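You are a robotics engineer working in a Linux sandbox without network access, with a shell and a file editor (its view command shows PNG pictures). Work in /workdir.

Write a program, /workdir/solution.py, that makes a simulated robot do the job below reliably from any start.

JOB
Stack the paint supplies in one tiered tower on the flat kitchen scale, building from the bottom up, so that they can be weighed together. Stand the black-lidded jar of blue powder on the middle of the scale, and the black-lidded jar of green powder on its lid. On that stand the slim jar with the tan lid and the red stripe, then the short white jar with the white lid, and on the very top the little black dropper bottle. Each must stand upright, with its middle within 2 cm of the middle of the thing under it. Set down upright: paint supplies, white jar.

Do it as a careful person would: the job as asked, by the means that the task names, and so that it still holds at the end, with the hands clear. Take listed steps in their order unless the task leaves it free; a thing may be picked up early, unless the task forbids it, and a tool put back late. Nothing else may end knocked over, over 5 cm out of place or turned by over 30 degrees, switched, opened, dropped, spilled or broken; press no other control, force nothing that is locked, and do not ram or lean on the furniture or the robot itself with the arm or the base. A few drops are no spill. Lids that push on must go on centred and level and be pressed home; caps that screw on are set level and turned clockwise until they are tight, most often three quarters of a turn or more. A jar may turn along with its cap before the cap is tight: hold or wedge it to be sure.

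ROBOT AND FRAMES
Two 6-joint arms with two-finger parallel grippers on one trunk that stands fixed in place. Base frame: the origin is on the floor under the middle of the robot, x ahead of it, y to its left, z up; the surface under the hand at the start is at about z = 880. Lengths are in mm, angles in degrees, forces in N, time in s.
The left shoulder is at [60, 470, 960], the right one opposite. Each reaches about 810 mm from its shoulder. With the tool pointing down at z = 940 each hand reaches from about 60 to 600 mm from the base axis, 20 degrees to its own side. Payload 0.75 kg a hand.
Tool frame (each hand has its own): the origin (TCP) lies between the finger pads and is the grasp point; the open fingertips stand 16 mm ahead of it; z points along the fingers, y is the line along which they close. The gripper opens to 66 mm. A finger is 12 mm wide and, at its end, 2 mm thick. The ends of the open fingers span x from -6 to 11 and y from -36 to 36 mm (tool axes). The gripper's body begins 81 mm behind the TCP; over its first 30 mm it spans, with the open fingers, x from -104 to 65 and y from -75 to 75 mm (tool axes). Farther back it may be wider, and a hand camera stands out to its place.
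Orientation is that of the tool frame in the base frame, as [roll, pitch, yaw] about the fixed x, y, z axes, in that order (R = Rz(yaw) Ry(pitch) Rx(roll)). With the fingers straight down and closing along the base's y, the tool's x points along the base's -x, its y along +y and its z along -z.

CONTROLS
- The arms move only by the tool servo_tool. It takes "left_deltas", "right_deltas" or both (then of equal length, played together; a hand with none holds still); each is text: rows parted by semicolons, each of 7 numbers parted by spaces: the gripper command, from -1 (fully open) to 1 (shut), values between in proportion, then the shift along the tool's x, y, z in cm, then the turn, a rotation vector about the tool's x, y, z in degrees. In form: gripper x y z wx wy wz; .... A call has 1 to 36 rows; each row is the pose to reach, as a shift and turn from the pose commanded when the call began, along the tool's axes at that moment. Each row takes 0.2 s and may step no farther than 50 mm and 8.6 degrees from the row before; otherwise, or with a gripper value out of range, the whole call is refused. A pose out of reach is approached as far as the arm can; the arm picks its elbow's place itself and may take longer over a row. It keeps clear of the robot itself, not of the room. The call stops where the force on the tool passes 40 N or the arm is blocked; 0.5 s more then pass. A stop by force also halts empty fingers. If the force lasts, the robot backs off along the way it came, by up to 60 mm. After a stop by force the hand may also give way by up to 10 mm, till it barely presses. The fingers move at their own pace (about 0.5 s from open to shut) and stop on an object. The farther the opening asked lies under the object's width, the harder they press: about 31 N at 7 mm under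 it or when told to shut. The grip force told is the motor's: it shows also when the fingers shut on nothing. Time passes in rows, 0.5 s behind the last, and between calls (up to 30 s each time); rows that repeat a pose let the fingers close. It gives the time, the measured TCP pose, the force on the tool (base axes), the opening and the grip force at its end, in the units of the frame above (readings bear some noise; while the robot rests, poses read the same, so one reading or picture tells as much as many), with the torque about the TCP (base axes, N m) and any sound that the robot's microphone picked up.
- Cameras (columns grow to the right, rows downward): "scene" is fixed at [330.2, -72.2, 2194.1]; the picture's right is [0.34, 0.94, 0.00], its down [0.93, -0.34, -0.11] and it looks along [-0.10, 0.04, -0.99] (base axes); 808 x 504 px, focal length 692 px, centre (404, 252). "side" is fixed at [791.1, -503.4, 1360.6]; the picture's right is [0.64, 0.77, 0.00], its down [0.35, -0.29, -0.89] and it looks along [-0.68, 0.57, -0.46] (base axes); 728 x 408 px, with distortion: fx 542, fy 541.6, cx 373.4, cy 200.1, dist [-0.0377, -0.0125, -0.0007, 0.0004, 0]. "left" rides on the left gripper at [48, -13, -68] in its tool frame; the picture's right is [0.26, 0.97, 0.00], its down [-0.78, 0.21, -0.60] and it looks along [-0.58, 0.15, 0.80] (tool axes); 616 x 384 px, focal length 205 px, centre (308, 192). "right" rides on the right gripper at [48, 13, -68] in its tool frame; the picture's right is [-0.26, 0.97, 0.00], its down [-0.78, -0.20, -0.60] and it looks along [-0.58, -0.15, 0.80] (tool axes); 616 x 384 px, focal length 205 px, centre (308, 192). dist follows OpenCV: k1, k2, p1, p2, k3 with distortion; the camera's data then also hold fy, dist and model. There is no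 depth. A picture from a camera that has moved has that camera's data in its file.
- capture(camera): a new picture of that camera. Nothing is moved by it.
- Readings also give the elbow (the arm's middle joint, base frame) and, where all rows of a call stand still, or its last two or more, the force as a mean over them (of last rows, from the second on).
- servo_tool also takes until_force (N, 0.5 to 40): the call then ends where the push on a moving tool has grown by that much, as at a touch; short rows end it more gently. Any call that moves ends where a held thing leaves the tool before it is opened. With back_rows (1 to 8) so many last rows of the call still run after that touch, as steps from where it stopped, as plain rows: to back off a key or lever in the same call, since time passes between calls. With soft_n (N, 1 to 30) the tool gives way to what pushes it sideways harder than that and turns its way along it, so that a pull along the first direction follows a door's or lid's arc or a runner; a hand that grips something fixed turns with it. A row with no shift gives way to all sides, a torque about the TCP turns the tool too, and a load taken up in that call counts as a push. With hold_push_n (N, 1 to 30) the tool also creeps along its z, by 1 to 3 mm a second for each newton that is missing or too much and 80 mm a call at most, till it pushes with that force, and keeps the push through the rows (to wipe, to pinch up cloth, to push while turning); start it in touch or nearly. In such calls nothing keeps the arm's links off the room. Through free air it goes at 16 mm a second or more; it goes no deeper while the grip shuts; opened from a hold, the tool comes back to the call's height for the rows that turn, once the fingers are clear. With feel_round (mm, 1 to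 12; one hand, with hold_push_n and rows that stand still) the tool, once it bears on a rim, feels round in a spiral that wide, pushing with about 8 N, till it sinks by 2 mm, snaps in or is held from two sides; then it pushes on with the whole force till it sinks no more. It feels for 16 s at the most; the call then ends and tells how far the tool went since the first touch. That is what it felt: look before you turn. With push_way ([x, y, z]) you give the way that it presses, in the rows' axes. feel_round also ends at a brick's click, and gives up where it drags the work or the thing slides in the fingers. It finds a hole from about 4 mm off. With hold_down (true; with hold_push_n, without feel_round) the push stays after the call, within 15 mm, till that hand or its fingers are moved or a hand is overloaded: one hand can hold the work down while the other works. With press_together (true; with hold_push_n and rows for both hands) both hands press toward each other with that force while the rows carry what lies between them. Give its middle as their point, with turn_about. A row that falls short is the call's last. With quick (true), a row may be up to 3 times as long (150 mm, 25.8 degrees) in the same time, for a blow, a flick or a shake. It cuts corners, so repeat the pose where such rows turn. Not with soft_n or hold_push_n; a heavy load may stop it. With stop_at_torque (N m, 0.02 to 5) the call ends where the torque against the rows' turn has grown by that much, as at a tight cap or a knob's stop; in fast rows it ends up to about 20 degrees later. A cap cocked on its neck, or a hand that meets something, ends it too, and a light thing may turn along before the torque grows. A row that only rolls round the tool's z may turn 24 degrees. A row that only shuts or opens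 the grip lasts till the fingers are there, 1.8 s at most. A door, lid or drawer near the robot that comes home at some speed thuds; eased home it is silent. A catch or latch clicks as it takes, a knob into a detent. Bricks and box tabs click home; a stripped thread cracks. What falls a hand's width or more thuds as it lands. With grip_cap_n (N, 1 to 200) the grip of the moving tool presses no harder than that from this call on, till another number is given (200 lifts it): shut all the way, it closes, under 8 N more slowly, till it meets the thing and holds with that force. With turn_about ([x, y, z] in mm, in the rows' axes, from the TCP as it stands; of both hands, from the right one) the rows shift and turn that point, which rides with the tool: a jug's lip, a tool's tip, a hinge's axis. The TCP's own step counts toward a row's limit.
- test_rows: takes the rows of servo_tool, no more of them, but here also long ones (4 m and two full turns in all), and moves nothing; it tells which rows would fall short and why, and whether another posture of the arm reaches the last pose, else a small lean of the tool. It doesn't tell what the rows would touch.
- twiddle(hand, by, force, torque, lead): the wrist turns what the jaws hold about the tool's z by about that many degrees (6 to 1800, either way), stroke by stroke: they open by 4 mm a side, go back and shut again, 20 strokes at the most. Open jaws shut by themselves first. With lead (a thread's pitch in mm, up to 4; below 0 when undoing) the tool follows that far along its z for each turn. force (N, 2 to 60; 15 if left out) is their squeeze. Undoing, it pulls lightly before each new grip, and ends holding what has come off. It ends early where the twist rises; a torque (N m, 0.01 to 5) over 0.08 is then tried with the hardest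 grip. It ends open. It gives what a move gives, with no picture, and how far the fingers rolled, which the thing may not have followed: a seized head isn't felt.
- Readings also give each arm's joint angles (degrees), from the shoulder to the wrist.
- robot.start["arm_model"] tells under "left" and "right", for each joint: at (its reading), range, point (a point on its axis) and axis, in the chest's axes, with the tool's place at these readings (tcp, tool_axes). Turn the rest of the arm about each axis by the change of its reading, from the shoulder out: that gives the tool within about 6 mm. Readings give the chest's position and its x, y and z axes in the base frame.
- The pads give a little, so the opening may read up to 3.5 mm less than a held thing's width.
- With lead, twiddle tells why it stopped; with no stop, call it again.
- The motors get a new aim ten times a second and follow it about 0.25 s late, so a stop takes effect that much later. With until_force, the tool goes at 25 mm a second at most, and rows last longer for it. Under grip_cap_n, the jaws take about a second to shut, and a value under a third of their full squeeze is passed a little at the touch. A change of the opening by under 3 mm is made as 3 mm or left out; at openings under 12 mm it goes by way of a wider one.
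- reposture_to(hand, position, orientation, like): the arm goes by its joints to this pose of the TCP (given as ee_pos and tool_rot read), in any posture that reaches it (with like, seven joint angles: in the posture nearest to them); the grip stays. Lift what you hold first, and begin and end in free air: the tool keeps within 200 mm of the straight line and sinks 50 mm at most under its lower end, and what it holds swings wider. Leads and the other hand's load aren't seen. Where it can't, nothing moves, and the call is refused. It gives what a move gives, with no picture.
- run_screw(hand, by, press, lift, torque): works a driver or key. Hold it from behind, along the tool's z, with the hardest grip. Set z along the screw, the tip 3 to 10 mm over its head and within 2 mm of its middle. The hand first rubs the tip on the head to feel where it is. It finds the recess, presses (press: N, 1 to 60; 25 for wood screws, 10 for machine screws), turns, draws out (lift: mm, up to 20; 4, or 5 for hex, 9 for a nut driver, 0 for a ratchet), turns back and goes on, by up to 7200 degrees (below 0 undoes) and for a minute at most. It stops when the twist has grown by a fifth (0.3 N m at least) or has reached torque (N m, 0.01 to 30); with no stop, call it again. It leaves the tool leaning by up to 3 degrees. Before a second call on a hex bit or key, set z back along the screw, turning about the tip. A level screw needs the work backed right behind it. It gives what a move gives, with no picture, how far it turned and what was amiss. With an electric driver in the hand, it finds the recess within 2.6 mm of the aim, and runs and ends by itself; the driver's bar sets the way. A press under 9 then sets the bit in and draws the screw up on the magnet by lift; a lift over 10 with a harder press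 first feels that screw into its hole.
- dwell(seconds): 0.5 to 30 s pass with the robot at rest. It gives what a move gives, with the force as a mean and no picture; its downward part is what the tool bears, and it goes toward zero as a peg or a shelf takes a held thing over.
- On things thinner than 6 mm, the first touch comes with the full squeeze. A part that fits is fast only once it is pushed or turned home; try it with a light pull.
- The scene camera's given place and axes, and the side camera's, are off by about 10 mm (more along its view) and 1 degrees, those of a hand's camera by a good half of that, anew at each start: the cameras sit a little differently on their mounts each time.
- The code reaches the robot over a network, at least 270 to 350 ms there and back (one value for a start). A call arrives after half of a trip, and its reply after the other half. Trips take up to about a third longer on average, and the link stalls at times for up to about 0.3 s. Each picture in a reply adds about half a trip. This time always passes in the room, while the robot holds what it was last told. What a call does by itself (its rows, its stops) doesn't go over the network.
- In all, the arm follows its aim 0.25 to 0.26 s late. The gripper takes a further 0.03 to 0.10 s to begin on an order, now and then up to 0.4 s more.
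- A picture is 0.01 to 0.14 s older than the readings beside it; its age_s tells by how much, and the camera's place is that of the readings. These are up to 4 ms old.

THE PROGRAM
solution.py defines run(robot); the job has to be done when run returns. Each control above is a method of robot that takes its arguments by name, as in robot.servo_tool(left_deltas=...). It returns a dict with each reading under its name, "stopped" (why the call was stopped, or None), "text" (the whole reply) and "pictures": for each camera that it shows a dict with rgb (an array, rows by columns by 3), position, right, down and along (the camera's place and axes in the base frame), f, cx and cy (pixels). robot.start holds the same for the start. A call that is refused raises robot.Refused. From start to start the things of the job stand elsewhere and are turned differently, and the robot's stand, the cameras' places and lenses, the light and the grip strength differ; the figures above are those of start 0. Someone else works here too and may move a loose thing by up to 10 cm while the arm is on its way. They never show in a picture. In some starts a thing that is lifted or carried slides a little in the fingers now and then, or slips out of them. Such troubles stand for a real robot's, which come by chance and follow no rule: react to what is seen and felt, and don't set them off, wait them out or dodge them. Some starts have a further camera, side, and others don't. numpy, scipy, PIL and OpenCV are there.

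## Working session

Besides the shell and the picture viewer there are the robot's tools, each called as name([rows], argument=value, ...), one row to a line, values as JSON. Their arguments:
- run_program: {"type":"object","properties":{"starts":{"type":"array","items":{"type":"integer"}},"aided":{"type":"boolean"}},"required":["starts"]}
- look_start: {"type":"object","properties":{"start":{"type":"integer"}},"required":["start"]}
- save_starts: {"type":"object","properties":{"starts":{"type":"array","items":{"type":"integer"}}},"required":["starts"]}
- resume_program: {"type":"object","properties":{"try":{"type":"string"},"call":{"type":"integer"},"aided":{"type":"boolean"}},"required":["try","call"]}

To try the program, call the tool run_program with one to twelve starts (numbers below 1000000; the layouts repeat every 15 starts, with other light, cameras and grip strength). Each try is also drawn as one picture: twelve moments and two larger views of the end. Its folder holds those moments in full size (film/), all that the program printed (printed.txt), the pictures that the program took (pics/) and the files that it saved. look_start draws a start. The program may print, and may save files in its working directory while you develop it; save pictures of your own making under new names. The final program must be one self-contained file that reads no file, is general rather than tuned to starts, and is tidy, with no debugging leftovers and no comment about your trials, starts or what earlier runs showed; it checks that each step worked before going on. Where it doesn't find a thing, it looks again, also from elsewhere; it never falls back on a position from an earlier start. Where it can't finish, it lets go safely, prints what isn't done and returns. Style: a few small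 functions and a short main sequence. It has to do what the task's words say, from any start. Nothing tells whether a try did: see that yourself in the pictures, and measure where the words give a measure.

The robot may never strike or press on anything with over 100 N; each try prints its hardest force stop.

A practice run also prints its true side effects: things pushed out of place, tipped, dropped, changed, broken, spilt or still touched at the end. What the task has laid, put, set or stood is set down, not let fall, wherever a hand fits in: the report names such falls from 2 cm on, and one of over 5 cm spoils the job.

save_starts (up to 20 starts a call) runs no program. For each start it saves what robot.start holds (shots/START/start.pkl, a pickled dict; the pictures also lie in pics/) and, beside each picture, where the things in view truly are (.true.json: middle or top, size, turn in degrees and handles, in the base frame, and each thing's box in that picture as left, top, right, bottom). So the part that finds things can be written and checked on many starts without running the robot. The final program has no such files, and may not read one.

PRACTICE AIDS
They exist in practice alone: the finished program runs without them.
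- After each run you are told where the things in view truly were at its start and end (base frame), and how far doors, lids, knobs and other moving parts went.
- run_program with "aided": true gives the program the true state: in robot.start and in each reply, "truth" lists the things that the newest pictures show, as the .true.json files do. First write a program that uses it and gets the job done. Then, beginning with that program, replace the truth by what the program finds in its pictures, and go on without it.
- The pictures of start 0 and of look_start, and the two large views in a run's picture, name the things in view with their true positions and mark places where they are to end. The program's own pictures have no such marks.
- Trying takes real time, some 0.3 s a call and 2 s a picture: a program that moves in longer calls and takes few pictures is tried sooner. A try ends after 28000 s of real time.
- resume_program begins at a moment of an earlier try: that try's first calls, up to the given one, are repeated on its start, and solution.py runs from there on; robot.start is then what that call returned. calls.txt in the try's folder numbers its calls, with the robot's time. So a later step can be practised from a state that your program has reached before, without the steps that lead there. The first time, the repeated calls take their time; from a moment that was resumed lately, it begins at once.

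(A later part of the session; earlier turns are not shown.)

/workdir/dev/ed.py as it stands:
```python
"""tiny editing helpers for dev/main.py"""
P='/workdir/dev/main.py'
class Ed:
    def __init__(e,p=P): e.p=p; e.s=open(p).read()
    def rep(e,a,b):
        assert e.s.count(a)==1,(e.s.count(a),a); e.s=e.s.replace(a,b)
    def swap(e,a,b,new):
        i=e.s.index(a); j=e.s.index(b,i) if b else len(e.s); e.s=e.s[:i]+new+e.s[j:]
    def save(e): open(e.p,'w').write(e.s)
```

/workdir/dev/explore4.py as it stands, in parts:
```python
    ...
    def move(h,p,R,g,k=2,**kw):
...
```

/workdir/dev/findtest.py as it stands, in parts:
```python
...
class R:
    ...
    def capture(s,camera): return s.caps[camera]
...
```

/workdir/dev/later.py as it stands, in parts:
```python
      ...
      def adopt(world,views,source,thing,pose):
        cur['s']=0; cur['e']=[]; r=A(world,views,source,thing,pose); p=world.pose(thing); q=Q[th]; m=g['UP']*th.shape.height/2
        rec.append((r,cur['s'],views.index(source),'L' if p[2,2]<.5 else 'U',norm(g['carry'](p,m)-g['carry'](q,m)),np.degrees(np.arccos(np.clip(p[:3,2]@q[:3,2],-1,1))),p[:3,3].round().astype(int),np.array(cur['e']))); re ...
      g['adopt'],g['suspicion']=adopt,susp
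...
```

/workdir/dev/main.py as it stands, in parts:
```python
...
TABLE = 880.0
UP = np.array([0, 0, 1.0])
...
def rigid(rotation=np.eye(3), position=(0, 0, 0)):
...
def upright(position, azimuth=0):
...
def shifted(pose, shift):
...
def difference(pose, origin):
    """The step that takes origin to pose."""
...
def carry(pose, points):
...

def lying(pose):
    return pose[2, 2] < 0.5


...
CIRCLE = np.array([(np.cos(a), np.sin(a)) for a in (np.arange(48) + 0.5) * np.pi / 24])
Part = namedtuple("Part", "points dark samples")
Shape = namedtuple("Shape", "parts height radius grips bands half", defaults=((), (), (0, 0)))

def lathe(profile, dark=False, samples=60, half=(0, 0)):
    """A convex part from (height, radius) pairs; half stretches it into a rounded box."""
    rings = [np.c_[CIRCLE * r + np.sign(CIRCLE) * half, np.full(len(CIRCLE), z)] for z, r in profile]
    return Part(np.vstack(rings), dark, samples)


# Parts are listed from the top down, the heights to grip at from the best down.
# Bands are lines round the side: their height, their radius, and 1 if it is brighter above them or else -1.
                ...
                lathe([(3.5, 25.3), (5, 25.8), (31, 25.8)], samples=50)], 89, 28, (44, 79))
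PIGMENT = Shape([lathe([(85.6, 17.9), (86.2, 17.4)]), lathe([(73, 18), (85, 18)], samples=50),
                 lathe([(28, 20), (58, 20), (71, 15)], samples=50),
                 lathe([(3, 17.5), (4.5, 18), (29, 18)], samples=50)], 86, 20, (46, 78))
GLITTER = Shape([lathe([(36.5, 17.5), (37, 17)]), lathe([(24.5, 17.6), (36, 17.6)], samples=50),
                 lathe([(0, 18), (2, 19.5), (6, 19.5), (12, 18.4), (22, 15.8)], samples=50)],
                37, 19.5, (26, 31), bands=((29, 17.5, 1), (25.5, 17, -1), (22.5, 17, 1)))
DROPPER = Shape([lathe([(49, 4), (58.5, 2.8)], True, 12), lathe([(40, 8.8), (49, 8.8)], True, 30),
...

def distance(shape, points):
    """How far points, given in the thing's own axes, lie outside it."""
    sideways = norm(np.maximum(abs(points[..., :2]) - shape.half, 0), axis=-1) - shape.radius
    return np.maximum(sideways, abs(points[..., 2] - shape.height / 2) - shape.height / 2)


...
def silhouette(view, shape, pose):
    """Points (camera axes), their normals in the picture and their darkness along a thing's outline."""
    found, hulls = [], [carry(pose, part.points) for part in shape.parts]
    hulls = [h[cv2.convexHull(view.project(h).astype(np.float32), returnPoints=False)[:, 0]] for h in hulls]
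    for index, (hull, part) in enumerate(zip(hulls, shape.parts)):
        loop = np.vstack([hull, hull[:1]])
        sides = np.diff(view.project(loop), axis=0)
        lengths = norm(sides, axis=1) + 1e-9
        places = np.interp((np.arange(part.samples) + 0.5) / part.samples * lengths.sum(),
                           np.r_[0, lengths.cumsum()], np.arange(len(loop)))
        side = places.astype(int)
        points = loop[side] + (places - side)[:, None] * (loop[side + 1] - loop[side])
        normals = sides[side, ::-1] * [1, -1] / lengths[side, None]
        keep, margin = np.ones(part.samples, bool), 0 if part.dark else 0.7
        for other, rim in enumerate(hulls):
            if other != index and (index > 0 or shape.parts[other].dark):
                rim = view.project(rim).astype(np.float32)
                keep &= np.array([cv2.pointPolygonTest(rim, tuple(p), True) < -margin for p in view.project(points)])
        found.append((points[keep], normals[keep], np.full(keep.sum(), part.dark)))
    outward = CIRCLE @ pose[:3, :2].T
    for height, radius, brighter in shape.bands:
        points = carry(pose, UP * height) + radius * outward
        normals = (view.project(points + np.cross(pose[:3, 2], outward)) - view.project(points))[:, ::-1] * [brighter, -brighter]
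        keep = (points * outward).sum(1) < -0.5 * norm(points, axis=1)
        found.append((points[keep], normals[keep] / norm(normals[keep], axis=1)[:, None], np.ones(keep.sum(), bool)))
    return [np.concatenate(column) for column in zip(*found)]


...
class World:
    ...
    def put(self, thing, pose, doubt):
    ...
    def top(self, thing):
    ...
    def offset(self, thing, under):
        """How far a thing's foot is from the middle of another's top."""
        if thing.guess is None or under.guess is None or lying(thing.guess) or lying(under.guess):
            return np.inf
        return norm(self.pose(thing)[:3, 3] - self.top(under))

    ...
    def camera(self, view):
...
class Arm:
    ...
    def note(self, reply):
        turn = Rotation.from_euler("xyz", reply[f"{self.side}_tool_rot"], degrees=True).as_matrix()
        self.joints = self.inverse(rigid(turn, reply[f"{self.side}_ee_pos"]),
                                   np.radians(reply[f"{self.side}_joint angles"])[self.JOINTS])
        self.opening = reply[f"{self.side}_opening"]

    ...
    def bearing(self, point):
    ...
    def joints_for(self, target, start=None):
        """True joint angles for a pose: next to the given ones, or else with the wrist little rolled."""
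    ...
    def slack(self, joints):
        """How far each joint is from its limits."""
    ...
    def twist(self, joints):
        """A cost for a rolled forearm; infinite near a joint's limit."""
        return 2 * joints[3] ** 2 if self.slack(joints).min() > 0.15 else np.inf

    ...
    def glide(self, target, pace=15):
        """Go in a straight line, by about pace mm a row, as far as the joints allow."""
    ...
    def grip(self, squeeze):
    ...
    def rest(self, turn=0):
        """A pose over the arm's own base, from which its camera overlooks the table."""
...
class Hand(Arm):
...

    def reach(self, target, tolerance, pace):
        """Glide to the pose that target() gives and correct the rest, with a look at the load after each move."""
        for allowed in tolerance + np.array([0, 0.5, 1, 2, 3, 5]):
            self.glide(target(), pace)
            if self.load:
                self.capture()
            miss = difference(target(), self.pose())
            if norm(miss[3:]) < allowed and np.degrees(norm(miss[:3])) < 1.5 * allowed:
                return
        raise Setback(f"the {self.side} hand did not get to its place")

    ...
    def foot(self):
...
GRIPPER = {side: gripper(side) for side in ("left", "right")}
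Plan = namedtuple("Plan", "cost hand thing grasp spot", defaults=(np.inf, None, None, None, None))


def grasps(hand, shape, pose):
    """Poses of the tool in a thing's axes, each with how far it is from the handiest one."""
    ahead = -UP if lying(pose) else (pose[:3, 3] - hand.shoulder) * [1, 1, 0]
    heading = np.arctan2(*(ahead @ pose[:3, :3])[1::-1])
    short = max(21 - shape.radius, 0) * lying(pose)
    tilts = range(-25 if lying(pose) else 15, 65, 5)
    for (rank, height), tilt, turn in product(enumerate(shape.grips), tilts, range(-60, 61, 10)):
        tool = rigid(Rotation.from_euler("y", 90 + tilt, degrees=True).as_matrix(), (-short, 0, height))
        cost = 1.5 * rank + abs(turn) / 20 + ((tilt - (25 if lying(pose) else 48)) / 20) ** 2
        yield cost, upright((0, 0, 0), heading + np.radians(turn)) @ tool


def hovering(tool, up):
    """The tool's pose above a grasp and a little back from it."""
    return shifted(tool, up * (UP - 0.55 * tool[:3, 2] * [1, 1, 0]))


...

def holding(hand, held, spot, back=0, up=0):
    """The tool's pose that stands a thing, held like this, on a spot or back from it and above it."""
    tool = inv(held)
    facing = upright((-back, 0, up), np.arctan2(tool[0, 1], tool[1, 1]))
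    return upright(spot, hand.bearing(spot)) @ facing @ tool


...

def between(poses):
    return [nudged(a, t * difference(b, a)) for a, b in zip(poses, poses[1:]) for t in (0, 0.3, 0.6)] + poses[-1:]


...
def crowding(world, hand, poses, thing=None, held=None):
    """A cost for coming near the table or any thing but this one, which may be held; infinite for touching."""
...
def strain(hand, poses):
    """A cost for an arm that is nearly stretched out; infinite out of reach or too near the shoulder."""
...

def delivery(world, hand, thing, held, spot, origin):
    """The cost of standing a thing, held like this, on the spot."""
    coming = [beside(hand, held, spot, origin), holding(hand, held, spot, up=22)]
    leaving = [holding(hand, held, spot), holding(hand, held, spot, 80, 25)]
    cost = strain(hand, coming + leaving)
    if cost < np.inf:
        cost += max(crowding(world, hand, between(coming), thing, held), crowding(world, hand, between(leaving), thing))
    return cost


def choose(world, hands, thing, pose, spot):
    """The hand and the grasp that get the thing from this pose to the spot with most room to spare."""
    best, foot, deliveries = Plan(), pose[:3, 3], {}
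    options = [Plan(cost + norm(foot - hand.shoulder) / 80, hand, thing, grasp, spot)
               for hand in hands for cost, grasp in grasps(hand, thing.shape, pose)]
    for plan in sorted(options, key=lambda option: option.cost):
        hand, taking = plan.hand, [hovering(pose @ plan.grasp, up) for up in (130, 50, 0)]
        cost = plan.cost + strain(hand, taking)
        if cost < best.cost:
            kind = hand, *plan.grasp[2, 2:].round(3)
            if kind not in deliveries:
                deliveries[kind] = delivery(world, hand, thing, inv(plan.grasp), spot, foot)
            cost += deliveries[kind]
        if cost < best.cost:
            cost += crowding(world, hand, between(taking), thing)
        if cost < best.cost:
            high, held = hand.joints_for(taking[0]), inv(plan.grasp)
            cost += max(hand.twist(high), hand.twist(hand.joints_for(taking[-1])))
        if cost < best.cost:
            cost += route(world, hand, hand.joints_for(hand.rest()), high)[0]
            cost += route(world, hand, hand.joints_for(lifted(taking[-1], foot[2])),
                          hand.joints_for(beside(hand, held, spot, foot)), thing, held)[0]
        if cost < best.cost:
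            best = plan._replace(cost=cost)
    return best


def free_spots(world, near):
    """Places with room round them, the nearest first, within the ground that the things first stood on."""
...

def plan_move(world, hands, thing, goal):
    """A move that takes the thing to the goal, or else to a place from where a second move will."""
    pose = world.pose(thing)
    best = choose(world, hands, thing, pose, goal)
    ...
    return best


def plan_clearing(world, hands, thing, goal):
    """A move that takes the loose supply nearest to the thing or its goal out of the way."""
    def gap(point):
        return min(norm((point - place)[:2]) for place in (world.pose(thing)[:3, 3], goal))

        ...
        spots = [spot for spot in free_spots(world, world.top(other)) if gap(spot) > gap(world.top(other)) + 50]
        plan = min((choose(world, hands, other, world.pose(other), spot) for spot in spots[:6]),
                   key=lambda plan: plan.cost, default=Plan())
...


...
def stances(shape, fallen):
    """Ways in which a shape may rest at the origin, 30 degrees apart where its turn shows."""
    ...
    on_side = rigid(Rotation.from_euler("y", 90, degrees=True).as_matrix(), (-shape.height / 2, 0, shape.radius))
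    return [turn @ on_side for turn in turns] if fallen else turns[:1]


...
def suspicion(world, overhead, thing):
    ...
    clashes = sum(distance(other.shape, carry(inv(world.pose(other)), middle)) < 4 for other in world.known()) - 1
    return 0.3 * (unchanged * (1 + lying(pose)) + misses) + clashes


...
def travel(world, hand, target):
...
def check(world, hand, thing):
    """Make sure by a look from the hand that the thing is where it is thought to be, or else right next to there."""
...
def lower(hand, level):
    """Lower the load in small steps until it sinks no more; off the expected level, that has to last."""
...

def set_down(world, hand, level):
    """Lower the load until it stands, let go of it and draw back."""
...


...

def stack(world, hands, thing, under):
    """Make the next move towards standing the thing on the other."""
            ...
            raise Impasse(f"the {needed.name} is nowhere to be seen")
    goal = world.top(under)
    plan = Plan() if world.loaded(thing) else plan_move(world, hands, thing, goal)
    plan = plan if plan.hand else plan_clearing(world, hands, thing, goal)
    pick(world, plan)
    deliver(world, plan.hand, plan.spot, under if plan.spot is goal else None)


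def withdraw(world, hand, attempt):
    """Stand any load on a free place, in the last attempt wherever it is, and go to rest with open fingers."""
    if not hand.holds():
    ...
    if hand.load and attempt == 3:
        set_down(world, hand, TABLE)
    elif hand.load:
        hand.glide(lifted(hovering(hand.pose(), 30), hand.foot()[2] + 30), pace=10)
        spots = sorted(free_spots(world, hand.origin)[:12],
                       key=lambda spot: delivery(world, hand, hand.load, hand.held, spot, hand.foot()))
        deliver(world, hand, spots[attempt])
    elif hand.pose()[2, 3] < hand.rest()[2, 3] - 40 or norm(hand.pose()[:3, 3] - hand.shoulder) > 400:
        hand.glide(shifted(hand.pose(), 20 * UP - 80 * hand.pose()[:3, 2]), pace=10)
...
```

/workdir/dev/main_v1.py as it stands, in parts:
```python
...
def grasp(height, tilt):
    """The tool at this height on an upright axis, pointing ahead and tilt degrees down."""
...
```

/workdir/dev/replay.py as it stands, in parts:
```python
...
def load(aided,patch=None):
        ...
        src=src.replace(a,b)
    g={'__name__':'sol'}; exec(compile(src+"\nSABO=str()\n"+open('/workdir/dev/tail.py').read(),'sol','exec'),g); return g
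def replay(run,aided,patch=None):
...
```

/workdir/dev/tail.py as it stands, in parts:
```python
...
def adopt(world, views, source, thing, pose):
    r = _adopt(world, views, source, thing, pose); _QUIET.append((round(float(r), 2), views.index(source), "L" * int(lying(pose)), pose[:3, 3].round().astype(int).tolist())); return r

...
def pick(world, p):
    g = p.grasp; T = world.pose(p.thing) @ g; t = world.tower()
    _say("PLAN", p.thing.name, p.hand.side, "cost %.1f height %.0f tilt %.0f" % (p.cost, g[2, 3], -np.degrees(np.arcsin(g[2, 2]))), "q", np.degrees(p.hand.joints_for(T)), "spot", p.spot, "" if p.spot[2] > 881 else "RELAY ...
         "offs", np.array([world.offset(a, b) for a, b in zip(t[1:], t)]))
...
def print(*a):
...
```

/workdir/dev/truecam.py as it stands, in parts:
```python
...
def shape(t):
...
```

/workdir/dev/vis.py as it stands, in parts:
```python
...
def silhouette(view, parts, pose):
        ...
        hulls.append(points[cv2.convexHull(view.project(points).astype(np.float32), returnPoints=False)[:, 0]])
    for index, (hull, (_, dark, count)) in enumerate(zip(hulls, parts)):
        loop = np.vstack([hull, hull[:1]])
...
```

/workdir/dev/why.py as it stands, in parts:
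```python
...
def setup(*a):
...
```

```bash
cd /workdir && export OMP_NUM_THREADS=1 OPENBLAS_NUM_THREADS=1 && python - <<'E'
import sys; sys.path.insert(0,'dev')
from ed import Ed
e=Ed()
# poses
e.rep('''def lying(pose):
    return pose[2, 2] < 0.5
''','''def standing(pose):
    return pose[2, 2] > 0.5


def lying(pose):
    return abs(pose[2, 2]) < 0.5
''')
# shapes
e.rep('Part = namedtuple("Part", "points dark samples")','Part = namedtuple("Part", "points dark samples face")')
e.rep('''def lathe(profile, dark=False, samples=60, half=(0, 0)):
    """A convex part from (height, radius) pairs; half stretches it into a rounded box."""''','''def lathe(profile, dark=False, samples=60, half=(0, 0), face=0):
    """A convex part from (height, radius) pairs; half stretches it into a rounded box.

    With face 1 or -1 it is an end face, which shows only from above or from below.
    """''')
e.rep("return Part(np.vstack(rings), dark, samples)","return Part(np.vstack(rings), dark, samples, face)")
e.rep("# Parts are listed from the top down, the heights to grip at from the best down.","# The heights to grip at are listed from the best down.")
e.rep("lathe([(85.6, 17.9), (86.2, 17.4)])","lathe([(85.6, 17.9), (86.2, 17.4)], face=1)")
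e.rep('''GLITTER = Shape([lathe([(36.5, 17.5), (37, 17)]), lathe([(24.5, 17.6), (36, 17.6)], samples=50),
                 lathe([(0, 18), (2, 19.5), (6, 19.5), (12, 18.4), (22, 15.8)], samples=50)],
''','''GLITTER = Shape([lathe([(36.5, 17.5), (37, 17)], face=1), lathe([(24.5, 17.6), (36, 17.6)], samples=50),
                 lathe([(0, 18), (2, 19.5), (6, 19.5), (12, 18.4), (22, 15.8)], samples=50),
                 lathe([(0, 18), (2, 19.5)], face=-1)],
''')
e.rep('''def distance(shape, points):''','''def upside_down(shape):
    return rigid(np.diag([1, -1, -1]), UP * shape.height)


def distance(shape, points):''')
e.rep('''    found, hulls = [], [carry(pose, part.points) for part in shape.parts]
''','''    parts = [part for part in shape.parts if part.face * (inv(pose)[2, 3] - part.points[0, 2]) >= 0]
    found, hulls = [], [carry(pose, part.points) for part in parts]
''')
e.rep("enumerate(zip(hulls, shape.parts))","enumerate(zip(hulls, parts))")
e.rep("if other != index and (index > 0 or shape.parts[other].dark):","if other != index and (parts[other].dark or not (part.dark or part.face)):")
e.rep("if thing.guess is None or under.guess is None or lying(thing.guess) or lying(under.guess):","if not all(one.guess is not None and standing(one.guess) for one in (thing, under)):")
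# reach
e.rep('''    def reach(self, target, tolerance, pace):
        """Glide to the pose that target() gives and correct the rest, with a look at the load after each move."""
        for allowed in tolerance + np.array([0, 0.5, 1, 2, 3, 5]):
            self.glide(target(), pace)
            if self.load:
                self.capture()
            miss = difference(target(), self.pose())
''','''    def reach(self, target, tolerance, pace):
        """Glide to the pose that target() gives and correct the rest; a load is watched, and never pressed down."""
        excess = 0
        for allowed in tolerance + np.array([0, 0.5, 1, 2, 3, 5]):
            self.glide(shifted(target(), excess * UP), pace)
            if self.load:
                self.capture()
                excess = max(self.pose()[2, 3] - target()[2, 3], 0)
            miss = difference(shifted(target(), excess * UP), self.pose())
''')
e.rep("self.slack(joints).min() > 0.15","self.slack(joints).min() > 0.1")
# planning
e.rep('"cost hand thing grasp spot"','"cost hand thing grasp place"')
e.swap("def grasps(","def hovering(",'''def facing(hand, pose):
    """The turn about a thing's axis that points its x the way a hand comes at it: down if it lies, else outward."""
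    ahead = -UP if lying(pose) else (pose[:3, 3] - hand.shoulder) * [1, 1, 0]
    return upright((0, 0, 0), np.arctan2(*(ahead @ pose[:3, :3])[1::-1]))


def grasps(hand, shape, pose):
    """Poses of the tool in a thing's axes, each with how far it is from the handiest one."""
    ends = [np.eye(4)] if standing(pose) else [np.eye(4), upside_down(shape)]
    tilts, handiest, turns, short = range(15, 65, 5), 48, range(-60, 61, 10), 0
    if lying(pose):
        tilts, handiest, turns, short = range(-25, 65, 5), 25, (-10, 0, 10), max(21 - shape.radius, 0)
    for end, (rank, height), tilt, turn in product(ends, enumerate(shape.grips), tilts, turns):
        tool = end @ rigid(Rotation.from_euler("y", 90 + tilt, degrees=True).as_matrix(), (-short, 0, height))
        cost = 1.5 * rank + abs(turn) / 20 + ((tilt - handiest) / 20) ** 2
        yield cost, facing(hand, pose) @ upright((0, 0, 0), np.radians(turn)) @ tool


''')
e.swap("def holding(","def between(",'''def holding(hand, held, place, back=0, up=0):
    """The tool's pose that puts a thing, held like this, in a place, or back from there and higher."""
    tool = inv(held)
    straight = upright((-back, 0, 0), -np.arctan2(tool[1, 2], tool[0, 2]))
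    return shifted(place @ facing(hand, place) @ straight @ tool, up * UP)


def beside(hand, held, place, origin):
    """Where a held thing leaves the view of its place free, on the side that it comes from."""
    spot = place[:3, 3]
    turn = np.copysign(125 / norm(spot - hand.shoulder), hand.bearing(origin) - hand.bearing(spot))
    aside = carry(upright(hand.shoulder, turn), spot - hand.shoulder)
    return holding(hand, held, rigid(place[:3, :3], aside), 80, 35 + max(0, TABLE + 90 - spot[2]))


''')
e.swap("def delivery(","def choose(",'''def delivery(world, hand, thing, held, place, origin):
    """The cost of putting a thing, held like this, in a place."""
    coming = [beside(hand, held, place, origin), holding(hand, held, place, up=22)]
    leaving = [holding(hand, held, place), holding(hand, held, place, 80, 25)]
    cost = strain(hand, coming + leaving)
    if cost < np.inf:
        cost += max(crowding(world, hand, between(coming), thing, held), crowding(world, hand, between(leaving), thing))
    if cost < np.inf:
        cost += max(hand.twist(hand.joints_for(pose)) for pose in coming)
    return cost


''')
e.rep('''def choose(world, hands, thing, pose, spot):
    """The hand and the grasp that get the thing from this pose to the spot with most room to spare."""''','''def choose(world, hands, thing, pose, place):
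    """The hand and the grasp that get the thing from this pose to the place with most room to spare."""''')
e.rep("hand, thing, grasp, spot)\n","hand, thing, grasp, place)\n")
e.rep("kind = hand, *plan.grasp[2, 2:].round(3)","kind = hand, *plan.grasp[2].round(3)")
e.rep("inv(plan.grasp), spot, foot)","inv(plan.grasp), place, foot)")
e.rep("hand.joints_for(beside(hand, held, spot, foot))","hand.joints_for(beside(hand, held, place, foot))")
e.swap("def plan_move(","def plan_clearing(",'''def free_places(world, thing, near, count, or_lying):
    """Poses in which the thing may stand on free spots, and then perhaps those in which it may lie there."""
    ways = stances(thing.shape, False) + stances(thing.shape, True)[1::3] * or_lying
    return [shifted(way, spot) for way, spot in product(ways, free_spots(world, near)[:count])]


def plan_move(world, hands, thing, goal):
    """A move that takes the thing to the goal, or else to a place from where a second move will."""
    pose = world.pose(thing)
    best = choose(world, hands, thing, pose, goal)
    for place in free_places(world, thing, (150, 0, TABLE), 16, or_lying=not (best.hand or standing(pose))):
        if best.cost > (24 if standing(place) else 40):
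            first = choose(world, hands, thing, pose, place)
            if first.cost < best.cost:
                cost = first.cost + choose(world, hands, thing, place, goal).cost
                best = first._replace(cost=cost) if cost < best.cost else best
    return best


''')
e.rep("for place in (world.pose(thing)[:3, 3], goal))","for place in (world.pose(thing)[:3, 3], goal[:3, 3]))")
e.rep("world.pose(other), spot) for spot in spots[:6]),","world.pose(other), upright(spot)) for spot in spots[:6]),")
e.rep("    return [turn @ on_side for turn in turns] if fallen else turns[:1]","    return [upside_down(shape)] + [turn @ on_side for turn in turns] if fallen else turns[:1]")
e.rep("unchanged * (1 + lying(pose))","unchanged * (1 if standing(pose) else 2)")
# steps
e.swap("def set_down(","def stack(",'''def set_down(world, hand, place):
    """Lower the load until it rests at the level of the place, let go of it and draw back."""
    lower(hand, place[2, 3])
    hand.capture()
    thing, place = hand.load, rigid(place[:3, :3], (*hand.foot()[:2], place[2, 3]))
    hand.grip(-1)
    hand.load = None
    world.put(thing, place, 3)
    hand.glide(holding(hand, hand.held, place, 80, 25), pace=8)
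    check(world, hand, thing)
    travel(world, hand, hand.rest())


def deliver(world, hand, place, under=None):
    """Put the load in a place, which may be on top of a thing that is then looked at on the way."""
    travel(world, hand, beside(hand, hand.held, place, hand.foot()))
    for up, tolerance in ((22, 4), (6, 2)):
        check(world, hand, under)
        place = upright(world.top(under)) if under else place
        hand.reach(lambda: holding(hand, hand.held, place, up=up), tolerance, pace=4 + up / 2)
    set_down(world, hand, place)


''')
e.rep("goal = world.top(under)\n","goal = upright(world.top(under))\n")
e.rep("deliver(world, plan.hand, plan.spot, under if plan.spot is goal else None)","deliver(world, plan.hand, plan.place, under if plan.place is goal else None)")
e.rep('"""Stand any load on a free place,','"""Put any load down in a free place,')
e.rep("set_down(world, hand, TABLE)","set_down(world, hand, upright(TABLE * UP))")
e.rep('''        spots = sorted(free_spots(world, hand.origin)[:12],
                       key=lambda spot: delivery(world, hand, hand.load, hand.held, spot, hand.foot()))
        deliver(world, hand, spots[attempt])
''','''        places = free_places(world, hand.load, hand.origin, 12, or_lying=True)
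        costs = [delivery(world, hand, hand.load, hand.held, place, hand.foot()) + 50 * lying(place) for place in places]
        deliver(world, hand, places[np.argsort(costs, kind="stable")[attempt]])
''')
e.save()
t=Ed('/workdir/dev/tail.py')
t.rep('''"spot", p.spot, "" if p.spot[2] > 881 else "RELAY", "LYING" * int(lying(p.thing.guess)),''','''"spot", p.place[:3, 3], "RELAY-LIE" if lying(p.place) else "" if p.place[2, 3] > 881 else "RELAY", "" if standing(p.thing.guess) else "LYING" if lying(p.thing.guess) else "LYING-INVERTED",''')
t.rep('''"L" * int(lying(pose))''','''"" if standing(pose) else "L" if lying(pose) else "I"''')
t.save()
E
cat dev/supp2.py | head -50; sed -n 1,40p dev/findtest.py
```

```text
"""close views of the lying white jar: best support for 12 headings"""
import sys,pickle,numpy as np; sys.path.insert(0,'/workdir/dev')
import later as Lt, findtest as F
from scipy.spatial.transform import Rotation as Ro
for run,s0,idx in (('017_start10',181,(185,187,189)),('017_start10',221,(225,)),('017_start8',178,(182,184,186))):
    g,w,o,hands,T=F.setup('runs/'+run); L=pickle.load(open(f'runs/{run}/log.pkl','rb')); th=w.supplies[3]; Q,_=Lt.truth(g,w,L[s0][2]['truth'],None); h=hands[0]
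    for i in idx:
        h.joints=np.radians(L[i-1][2]['left_joint angles'])[h.JOINTS]; h.opening=66; v=h.capture(L[i][2]); cam=w.camera(v); q=np.linalg.inv(cam)@Q[th]
        axes=np.kron(np.eye(2),cam[:3,:3]); cov=axes.T@np.diag(g['spread']([4,4,6],np.array([10,10,5]))**2)@axes
        for name,shape in eval(sys.argv[1]).items():
            out=[]
            for a in range(0,360,30):
                mid=g['carry'](Q[th],(0,0,18)); p=g['upright'](mid,np.radians(a))@g['upright'](-mid)@Q[th]
                r=g['fit'](v,v.free,lambda p:g['silhouette'](v,shape,p),np.linalg.inv(cam)@p,cov); out.append(r[2])
                if a==0: d=g['difference'](cam@r[0],Q[th])[3:].round()
            print(run[4:],i,f'{name:6}',' '.join('%2.0f'%(100*x) for x in out),d)
"""first survey on logged pictures; prints candidates against the truth"""
import os,sys,pickle,json,time,re,numpy as np; sys.path.insert(0,'/workdir/dev')
import replay as RP
from numpy.linalg import norm
def first(run):
    L=pickle.load(open(run+'/log.pkl','rb'))
    if isinstance(L[0],dict): return L[0],{c:L[i] for i,c in ((1,'scene'),(2,'left'),(3,'right'))}
    caps={}
    for n,kw,r in L:
        if n=='capture': caps.setdefault(kw['camera'],r)
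    return L[0][2],caps
class R:
    def __init__(s,start,caps): s.start=start; s.caps=caps
    def capture(s,camera): return s.caps[camera]
    def servo_tool(s,**k): raise StopIteration
def setup(run,patch=None):
    src=open('/workdir/dev/main.py').read()
    for a,b in patch or []: assert a in src,a; src=src.replace(a,b)
    g={'__name__':'sol'}; exec(compile(src,'sol','exec'),g)
    start,caps=first(run); robot=R(start,caps); w=g['World'](); o=g['Overhead'](robot,w.estimate); hands=[g['Hand'](robot,s,w.estimate) for s in ('left','right')]
    g['EARLY']=[h.capture(start) for h in hands]
    for h in hands: h.joints=np.r_[np.radians(48),h.DRAWN_IN]; h.renew_offset()
    T=caps['scene'].get('truth') or json.load(open('/workdir/shots/%s/pics/000_scene.true.json'%re.search(r'start(\d+)',run).group(1)))
    return g,w,o,hands,T
NAMES={"kitchen scale":"kitchen scale","blue powder jar":"powder paint jar","green powder jar":"powder paint jar","slim jar":"pigment jar","white jar":"glitter jar","dropper bottle":"scent dropper"}
def true(T,thing):
    c=[t for t in T if t['name']==NAMES[thing.name]]
    return np.array(max(c,key=lambda t:t['centre'][1]*(1 if 'blue' in thing.name else -1))['centre'][:2]) if c else np.zeros(2)
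if __name__=='__main__':
  for run in sys.argv[1:]:
    g,w,o,hands,T=setup(run); A=g['adopt']; Tn=g['tint']; S=g['World'].sight; rec=[]; cur={}
    def tint(*a): r=Tn(*a); cur.setdefault('t',[]).append(r); return r
    def sight(*a,**k): r=S(*a,**k); cur.setdefault('s',[]).append(r); return r
    def adopt(world,views,source,thing,pose):
        cur.clear(); r=A(world,views,source,thing,pose); rec.append((thing,r,norm(world.pose(thing)[:2,3]-true(T,thing)),views.index(source),pose[2,2]<.5,list(cur.get('s',[])),list(cur.get('t',[])),world.pose(thing)[:2,3])); return r
    g['adopt']=adopt; g['tint']=tint; g['World'].sight=sight
    t0=time.time(); g['travel']=lambda *a:print('TURN',end=' '); g['survey'](w,o,hands,g['EARLY'][:int(os.environ.get('EARLY',2))]); print('==',run[5:],'%.0fs'%(time.time()-t0))
    f=lambda v:' '.join('%.2f'%x for x in v)
    for th in w.things:
        rs=[r for r in rec if r[0] is th]; good=max([r for r in rs if r[2]<45],key=lambda r:r[1],default=None); bad=max([r for r in rs if r[2]>=45],key=lambda r:r[1],default=None)
```

```bash
cd /workdir && export OMP_NUM_THREADS=1 OPENBLAS_NUM_THREADS=1 && cat > dev/flip.py <<'E'
"""close views of a thing on the table: support for its true pose and for the same turned end for end"""
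import os,sys,re,pickle,numpy as np; sys.path.insert(0,'/workdir/dev')
import later as Lt, findtest as F
from scipy.spatial.transform import Rotation as Ro
from numpy.linalg import inv,norm
CACHE='/tmp/flip.pkl'
if not os.path.exists(CACHE):
    D=[]
    for run in '022_start41 022_start8 022_start10 022_start33 017_start10 017_start8 021_start38 021_start40 019_start35 019_start27 018_start31 018_start29'.split():
        L=pickle.load(open(f'runs/{run}/log.pkl','rb')); tr=open(f'runs/{run}/trace.txt').read(); n=0
        for m in re.finditer(r'\[(\d+)\] +sight (left|right) white j \w+ s=\S+ chi=\S+ d=(\d+)',tr):
            i=int(m[1]); T=L[i][2].get('truth') or []; t=[t for t in T if t['name']=='glitter jar']
            if int(m[3])>260 or not t or t[0]['centre'][2]>930 or L[i][1].get('camera')!=m[2]: continue
            lids=[np.array(u['centre']) for u in T if u['name']=='lid' and norm(np.subtract(u['centre'],t[0]['centre']))<22]
            if 20<t[0]['tilt']<160 and not lids: continue
            q=[r for a,kw,r in L[:i] if isinstance(r,dict) and m[2]+'_joint angles' in r][-1]
            D.append((run,i,m[2],L[i][2],t[0],lids,q[m[2]+'_joint angles'],q[m[2]+'_opening']))
    pickle.dump(D,open(CACHE,'wb'))
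D=pickle.load(open(CACHE,'rb')); last=None; res={}
for run,i,side,rep,t,lids,q,op in D:
    if run!=last: g,w,o,hands,T=F.setup('runs/'+run,Lt.PATCH); th=w.supplies[3]; last=run
    h=hands[side=='right']; h.joints=np.radians(q)[h.JOINTS]; h.opening=op; v=h.capture(rep); cam=w.camera(v); C=np.array(t['centre']); S=th.shape
    if t['tilt']<20: kind,P='U',g['upright']((*C[:2],880))
    elif t['tilt']>160: kind,P='I',g['upright']((*C[:2],880))@g['upside_down'](S)
    else: d=lids[0]-C; kind,P='L',g['upright']((*C[:2],880),np.arctan2(d[1],d[0]))@g['stances'](S,True)[1]
    axes=np.kron(np.eye(2),cam[:3,:3]); cov=axes.T@np.diag(g['spread']([3,3,5],np.array([9,9,7]))**2)@axes
    r=[g['fit'](v,v.free,lambda p:g['silhouette'](v,S,p),inv(cam)@p,cov)[2] for p in (P,P@g['upside_down'](S))]
    res.setdefault(kind,[]).append((run[4:].replace('start',''),norm((inv(cam)@P)[:3,3]),*r))
for k,v in res.items(): print(k,'mean %.2f %.2f'%tuple(np.mean([x[2:] for x in v],0)),' '.join('%s@%.0f:%.0f/%.0f'%(a,d,100*x,100*y) for a,d,x,y in v if k!='U' or x-y<.15))
E
python dev/flip.py
```

```text
U mean 0.64 0.49 41@227:77/78 41@210:80/77 41@168:44/47 41@214:79/81 8@103:55/41 8@216:90/80 8@102:56/42 8@151:63/50 8@100:53/45 10@212:65/53 33@231:71/69 33@217:71/61 33@112:56/44 8@104:48/41 38@209:75/72 38@110:55/44 35@209:86/81 27@211:76/73 27@130:57/44 27@112:53/39 31@109:56/42 29@149:78/74
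L mean 0.42 0.33 41@229:49/39 41@164:44/23 41@132:38/24 41@109:29/28 8@216:37/31 8@157:38/31 8@125:37/34 8@100:38/30 33@205:52/33 33@150:54/30 33@118:56/38 33@96:49/33 10@205:39/49 10@146:46/40 10@111:38/27 10@87:37/26 10@247:35/31 10@148:55/37 10@221:43/49 8@217:40/32 8@157:38/31 8@123:32/30 8@102:31/29
I mean 0.37 0.35 10@183:43/38 10@137:39/35 10@108:35/34 10@89:30/27 33@220:29/41 33@191:36/36 33@143:40/35 33@112:38/28 33@98:39/30 33@170:47/32 33@190:37/44 33@140:38/32 33@112:34/33 33@97:29/39 33@162:51/31 33@162:50/35 33@189:39/42 33@137:40/34 33@109:33/31 33@95:24/39 33@166:45/37 33@186:37/46 33@138:39/34 33@111:38/35 33@95:30/31
```

```bash
cd /workdir && python - <<'E'
import glob,re,collections
R=collections.defaultdict(list)
for f in sorted(glob.glob('runs/0[12]*/trace.txt')):
    t=open(f).read().split('\n'); plan=None
    for i,l in enumerate(t):
        m=re.search(r'PLAN (\w+).* height (\d+) tilt (-?\d+)',l)
        if m: plan=m[1],m[2],'L' if 'LYING' in l else ''; continue
        m=re.search(r'hold \w+.* open=([\d.]+).*?(?:tilt (\d+))?$',l)
        if m and plan: R[plan[0].replace('green','blue'),plan[1],plan[2],'inv' if m[2] and int(m[2])>150 else ''].append(float(m[1])); plan=None
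for k in sorted(R): v=sorted(R[k]); print(k,len(v),v if len(v)<14 else v[:4]+['..',v[len(v)//2],'..']+v[-4:])
E
```

```text
('blue', '44', '', '') 82 [53.0, 53.0, 53.0, 53.0, '..', 54.0, '..', 54.9, 54.9, 55.0, 55.0]
('blue', '44', 'L', '') 1 [53.6]
('blue', '79', '', '') 33 [44.8, 45.2, 45.5, 45.5, '..', 46.2, '..', 47.7, 48.1, 48.2, 48.2]
('dropper', '26', '', '') 35 [17.7, 17.7, 17.8, 17.8, '..', 18.5, '..', 19.8, 19.9, 20.1, 20.6]
('dropper', '26', 'L', '') 1 [20.7]
('dropper', '31', '', '') 4 [18.6, 20.0, 20.0, 20.5]
('dropper', '43', '', '') 10 [14.0, 14.0, 14.3, 14.3, 14.4, 14.7, 14.7, 14.7, 14.7, 19.0]
('slim', '46', '', '') 50 [37.6, 37.6, 37.7, 37.7, '..', 38.0, '..', 39.1, 39.1, 39.1, 39.2]
('white', '26', '', '') 41 [30.1, 30.8, 31.0, 31.0, '..', 32.0, '..', 33.4, 33.6, 33.8, 34.4]
('white', '26', '', 'inv') 5 [32.2, 32.8, 32.8, 33.0, 33.0]
('white', '26', 'L', '') 4 [31.2, 31.2, 31.3, 31.6]
('white', '31', '', '') 9 [30.7, 30.7, 30.7, 30.8, 31.0, 31.0, 31.1, 31.3, 32.1]
```

```bash
cd /workdir && export OMP_NUM_THREADS=1 OPENBLAS_NUM_THREADS=1 && cat > dev/flip2.py <<'E'
import sys,pickle,numpy as np,cv2,os
src=open('/workdir/dev/flip.py').read().split("    r=[g['fit']")[0]
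if not os.path.exists('/tmp/flip2.pkl'):
    OUT=[]
    exec(src+"""    r=[g['fit'](v,v.free,lambda p:g['silhouette'](v,S,p),inv(cam)@p,cov) for p in (P,P@g['upside_down'](S))]
    OUT.append((run[4:].replace('start',''),i,kind,v.rgb.astype(np.uint8),v.free>0,v.focal,v.centre,[x[0] for x in r],[x[2] for x in r]))
""")
    pickle.dump(OUT,open('/tmp/flip2.pkl','wb'))
OUT=pickle.load(open('/tmp/flip2.pkl','rb'))
C=np.array([(np.cos(a),np.sin(a)) for a in np.arange(24)*np.pi/12])
def region(rgb,f,c,P,z0,z1,r):
    p=np.vstack([np.c_[C*r,np.full(24,z)] for z in (z0,z1)])@P[:3,:3].T+P[:3,3]; m=np.zeros(rgb.shape[:2],np.uint8)
    cv2.fillConvexPoly(m,cv2.convexHull((p[:,:2]/p[:,2:]*f+c).round().astype(np.int32)),1); return m>0
def feats(rgb,free,f,c,P):
    lid,base=region(rgb,f,c,P,28,35,13),region(rgb,f,c,P,2,9,13)
    if np.linalg.inv(P)[2,3]>18.5: base&=~region(rgb,f,c,P,25,37,19)
    else: lid&=~region(rgb,f,c,P,0,12,20)
    lid&=free; base&=free; g=np.log(rgb.mean(2)+10).astype(np.float32); e=np.sqrt(np.maximum(cv2.cornerMinEigenVal(g,3),0))*100
    if min(lid.sum(),base.sum())<10: return np.full(3,np.nan)
    teal=np.log(rgb[...,1:].mean(2)+10)-np.log(rgb[...,0]+10.)
    return np.array([np.median(g[lid])-np.median(g[base]),np.log(np.median(e[base])/np.median(e[lid])),teal[base].mean()-teal[lid].mean()])
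for kind in 'ULI':
    F=np.array([[feats(*o[3:7],P) for P in o[7]] for o in OUT if o[2]==kind]); print(kind,len(F),'nan',np.isnan(F[:,:,0]).sum(0))
    for k,n in enumerate(('bright','grain','teal')): print('  ',n,'true',np.nanpercentile(F[:,0,k],[0,10,50,90,100]).round(2),'flipped',np.nanpercentile(F[:,1,k],[0,10,50,90,100]).round(2))
E
python dev/flip2.py
```

```text
U 65 nan [6 3]
   bright true [0.1  0.31 0.72 0.82 1.06] flipped [-1.32 -0.85 -0.73 -0.34 -0.08]
   grain true [-0.06  0.33  1.52  2.47  3.14] flipped [-3.3  -2.62 -1.85 -0.47  1.04]
   teal true [-0.09  0.13  0.18  0.26  0.37] flipped [-0.39 -0.23 -0.17  0.03  0.11]
L 23 nan [0 0]
   bright true [-0.3  -0.01  0.22  0.33  0.37] flipped [-0.57 -0.41 -0.2   0.36  0.64]
   grain true [-1.5   0.31  0.83  1.09  1.16] flipped [-1.3  -1.04 -0.58  1.22  1.57]
   teal true [-0.11 -0.08  0.01  0.13  0.19] flipped [-0.19 -0.14 -0.01  0.12  0.2 ]
I 25 nan [1 1]
   bright true [-0.8  -0.76 -0.57 -0.36 -0.14] flipped [0.09 0.29 0.51 0.69 0.83]
   grain true [-0.87 -0.75 -0.09  0.44  0.5 ] flipped [-1.47 -0.87 -0.45  0.59  1.69]
   teal true [-0.04 -0.03  0.01  0.03  0.04] flipped [-0.06 -0.04 -0.02  0.02  0.07]
```

```bash
cd /workdir && export OMP_NUM_THREADS=1 OPENBLAS_NUM_THREADS=1 && cat > dev/flip3.py <<'E'
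exec(open('/workdir/dev/flip2.py').read().split("def feats")[0])
def plain(rgb,free,f,c,P):
    g=cv2.GaussianBlur(rgb.astype(np.float32),(0,0),.7).mean(2); e=np.sqrt(np.maximum(cv2.cornerMinEigenVal(np.log(g+10),3),0))*1000
    eye=np.linalg.inv(P)[:3,3]; out=[]
    for z0,z1 in ((33,37),(0,4)):
        m=region(rgb,f,c,P,z0,z1,10)&free; out.append(np.median(e[m]) if m.sum()>5 else np.nan)
    return np.degrees(np.arcsin((eye[2]-18.5)/np.linalg.norm(eye-[0,0,18.5]))),np.linalg.norm(eye),*out
for kind in 'ULI':
    rows=[(o[0],o[1],plain(*o[3:7],o[7][0]),plain(*o[3:7],o[7][1])) for o in OUT if o[2]==kind]
    if kind=='L':
        for r in rows: print(r[0],r[1],'el %.0f d %.0f lid %.1f base %.1f'%r[2],'| flipped lid %.1f base %.1f'%r[3][2:])
    else:
        k=kind=='I'; print(kind,'as upright: top',np.nanpercentile([r[2+k][2] for r in rows],[0,10,50,90,95,100]).round(1),'as inverted: top',np.nanpercentile([r[3-k][3] for r in rows],[0,10,50,90,95,100]).round(1))
E
python dev/flip3.py
```

```text
U as upright: top [ 0.7  1.3  2.6  6.1  7.5 21.1] as inverted: top [ 0.7  1.3  2.6  6.  12.8 21.8]
41 140 el 12 d 225 lid 17.4 base 21.2 | flipped lid 23.8 base 20.0
41 142 el 10 d 161 lid 13.2 base 13.2 | flipped lid 16.5 base 11.6
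41 144 el 11 d 130 lid 12.5 base 12.3 | flipped lid 4.3 base 4.7
41 148 el 10 d 105 lid 12.4 base 12.6 | flipped lid 4.2 base 14.4
8 176 el 6 d 218 lid 16.8 base 20.6 | flipped lid 6.7 base 59.1
8 178 el 3 d 157 lid 23.3 base 28.5 | flipped lid 29.7 base 13.1
8 181 el 4 d 125 lid 23.2 base 46.0 | flipped lid 30.0 base 12.5
8 185 el -4 d 100 lid 15.5 base 28.0 | flipped lid 64.7 base 15.3
33 143 el -17 d 203 lid 15.4 base 18.6 | flipped lid 16.1 base 16.1
33 145 el -22 d 148 lid 17.2 base 27.8 | flipped lid 21.2 base 18.6
33 147 el -30 d 117 lid 17.0 base 35.3 | flipped lid 32.2 base 17.2
33 151 el -30 d 96 lid 15.3 base 40.0 | flipped lid 35.7 base 14.8
10 185 el 3 d 208 lid 12.7 base 33.6 | flipped lid 43.2 base 12.2
10 187 el 1 d 152 lid 7.0 base 33.4 | flipped lid 13.9 base 8.0
10 189 el 7 d 117 lid 7.8 base 31.2 | flipped lid 15.2 base 7.6
10 191 el -2 d 88 lid 6.2 base 14.5 | flipped lid 20.3 base 6.2
10 198 el -36 d 239 lid 21.7 base 33.1 | flipped lid 35.6 base 23.1
10 203 el -32 d 155 lid 33.4 base 42.6 | flipped lid 45.1 base 33.3
10 225 el 2 d 218 lid 50.5 base 3.8 | flipped lid 54.3 base 10.3
8 182 el 5 d 217 lid 22.0 base 32.8 | flipped lid 47.3 base 8.6
8 184 el 3 d 155 lid 20.3 base 39.0 | flipped lid 43.1 base 23.8
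8 186 el -0 d 122 lid 21.3 base 53.8 | flipped lid 3.5 base 18.4
8 190 el -4 d 116 lid 18.7 base 82.3 | flipped lid 3.0 base 13.0
I as upright: top [ 3.2  5.2 21.  48.  54.  65.6] as inverted: top [ 2.7  3.5 13.6 28.7 29.7 30.7]
```

```bash
cd /workdir && export OMP_NUM_THREADS=1 OPENBLAS_NUM_THREADS=1 && cat > dev/white.py <<'E'
"""finder for the white jar on later surveys, all candidates"""
import subprocess,sys,re,os
for run in sys.argv[1:]:
    t=open(f'/workdir/runs/{run}/trace.txt').read()
    idx=sorted({int(m[1])-2 for m in re.finditer(r'\[(\d+)\] FIND white',t) if int(m[1])>20})[:3]
    out=subprocess.run([sys.executable,'/workdir/dev/later.py',','.join([run,*map(str,idx),'white'])],capture_output=True,text=True)
    for l in (out.stdout+out.stderr[-300:]).strip().split('\n'): print(re.sub(r' \[[-\d ]+\] \[[-\d. ]+\]','',l)[4:170],flush=True)
E
sed -i "s/'L' if p\[2,2\]<.5 else 'U'/'I' if p[2,2]<-.5 else 'L' if p[2,2]<.5 else 'U'/; s/^        else:\$/        elif t['tilt']>160: out[th]=g['upright']((*C[:2],880))@g['upside_down'](th.shape)\n        else:/" dev/later.py
(python dev/white.py 022_start41 022_start8 022_start10 021_start41 > /tmp/a.txt & python dev/white.py 022_start33 022_start39 017_start8 017_start10 > /tmp/b.txt; wait); cat /tmp/a.txt /tmp/b.txt
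```

```text
start41 131 13s ok true 0.28(s0.00 v0L 3mm 2°) | false -0.03(s0.00 v1L 22mm 81°) -0.08(s0.00 v1L 18mm 55°)
start41 136 13s ok true 0.26(s0.00 v0L 3mm 2°) | false -0.39(s0.30 v1U 126mm 90°) -1.00(s0.00 v0U 408mm 90°)
start8 167 16s ok true 0.25(s0.00 v0L 2mm 6°) | false 0.15(s0.00 v1L 1mm 175°) 0.08(s0.00 v0U 4mm 90°)
start8 172 18s ok true 0.23(s0.00 v0L 1mm 7°) | false 0.08(s0.00 v1L 1mm 173°) 0.04(s0.00 v1L 12mm 169°)
start8 205 16s ok true 0.52(s0.00 v1U 3mm 0°) | false 0.37(s0.00 v1I 3mm 180°) 0.37(s0.00 v0I 3mm 180°)
start10 131 14s ok true 0.33(s0.00 v1I 3mm 0°) | false 0.11(s0.00 v0U 4mm 180°) -0.07(s0.00 v0L 9mm 90°)
start10 136 18s ok true 0.36(s0.00 v1I 4mm 0°) | false 0.24(s0.00 v1U 4mm 180°) 0.21(s0.00 v0U 4mm 180°)
start10 141 16s ok true 0.38(s0.00 v0I 5mm 0°) | false 0.25(s0.00 v1U 5mm 180°) 0.21(s0.00 v0U 5mm 180°)
start41 129 11s NOT true 0.10(s0.00 v0L 2mm 3°) | false 0.04(s0.00 v1L 11mm 40°) 0.01(s0.00 v0U 9mm 90°)
start41 134 11s NOT true 0.10(s0.00 v0L 2mm 2°) | false 0.05(s0.00 v0L 11mm 177°) 0.03(s0.00 v1L 8mm 40°)
start41 139 11s ok true 0.16(s0.00 v0L 2mm 3°) | false 0.02(s0.00 v0L 10mm 176°) 0.01(s0.00 v1L 9mm 35°)
start33 134 15s ok true 0.31(s0.00 v0L 3mm 2°) | false 0.05(s0.00 v0U 5mm 90°) 0.05(s0.00 v0L 3mm 176°)
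start33 139 16s ok true 0.27(s0.00 v0L 3mm 4°) | false 0.09(s0.00 v0L 2mm 174°) 0.04(s0.00 v0U 5mm 90°)
start33 202 15s ok true 0.29(s0.00 v1I 2mm 0°) | false 0.15(s0.00 v0U 3mm 180°) 0.10(s0.00 v1U 3mm 180°)
start39 192 15s ok true 0.19(s0.00 v0L 3mm 0°) | false 0.06(s0.00 v0U 10mm 90°) -0.01(s0.00 v0I 10mm 90°)
start39 197 17s ok true 0.30(s0.00 v0L 3mm 0°) | false 0.06(s0.00 v1L 10mm 159°) 0.01(s0.00 v0I 10mm 90°)
start8 178 15s ok true 0.31(s0.00 v0L 2mm 2°) | false 0.10(s0.00 v0L 5mm 178°) 0.03(s0.00 v0I 8mm 90°)
start10 171 14s ok true 0.14(s0.00 v0L 2mm 3°) | false 0.02(s0.00 v0U 15mm 90°) 0.01(s0.00 v0I 17mm 90°)
start10 176 18s ok true 0.14(s0.00 v0L 3mm 5°) | false 0.06(s0.00 v0L 156mm 40°) 0.03(s0.00 v0U 16mm 90°)
start10 181 16s ok true 0.15(s0.00 v0L 3mm 5°) | false -0.02(s0.00 v0U 16mm 90°) -0.05(s0.00 v0I 18mm 90°)
```

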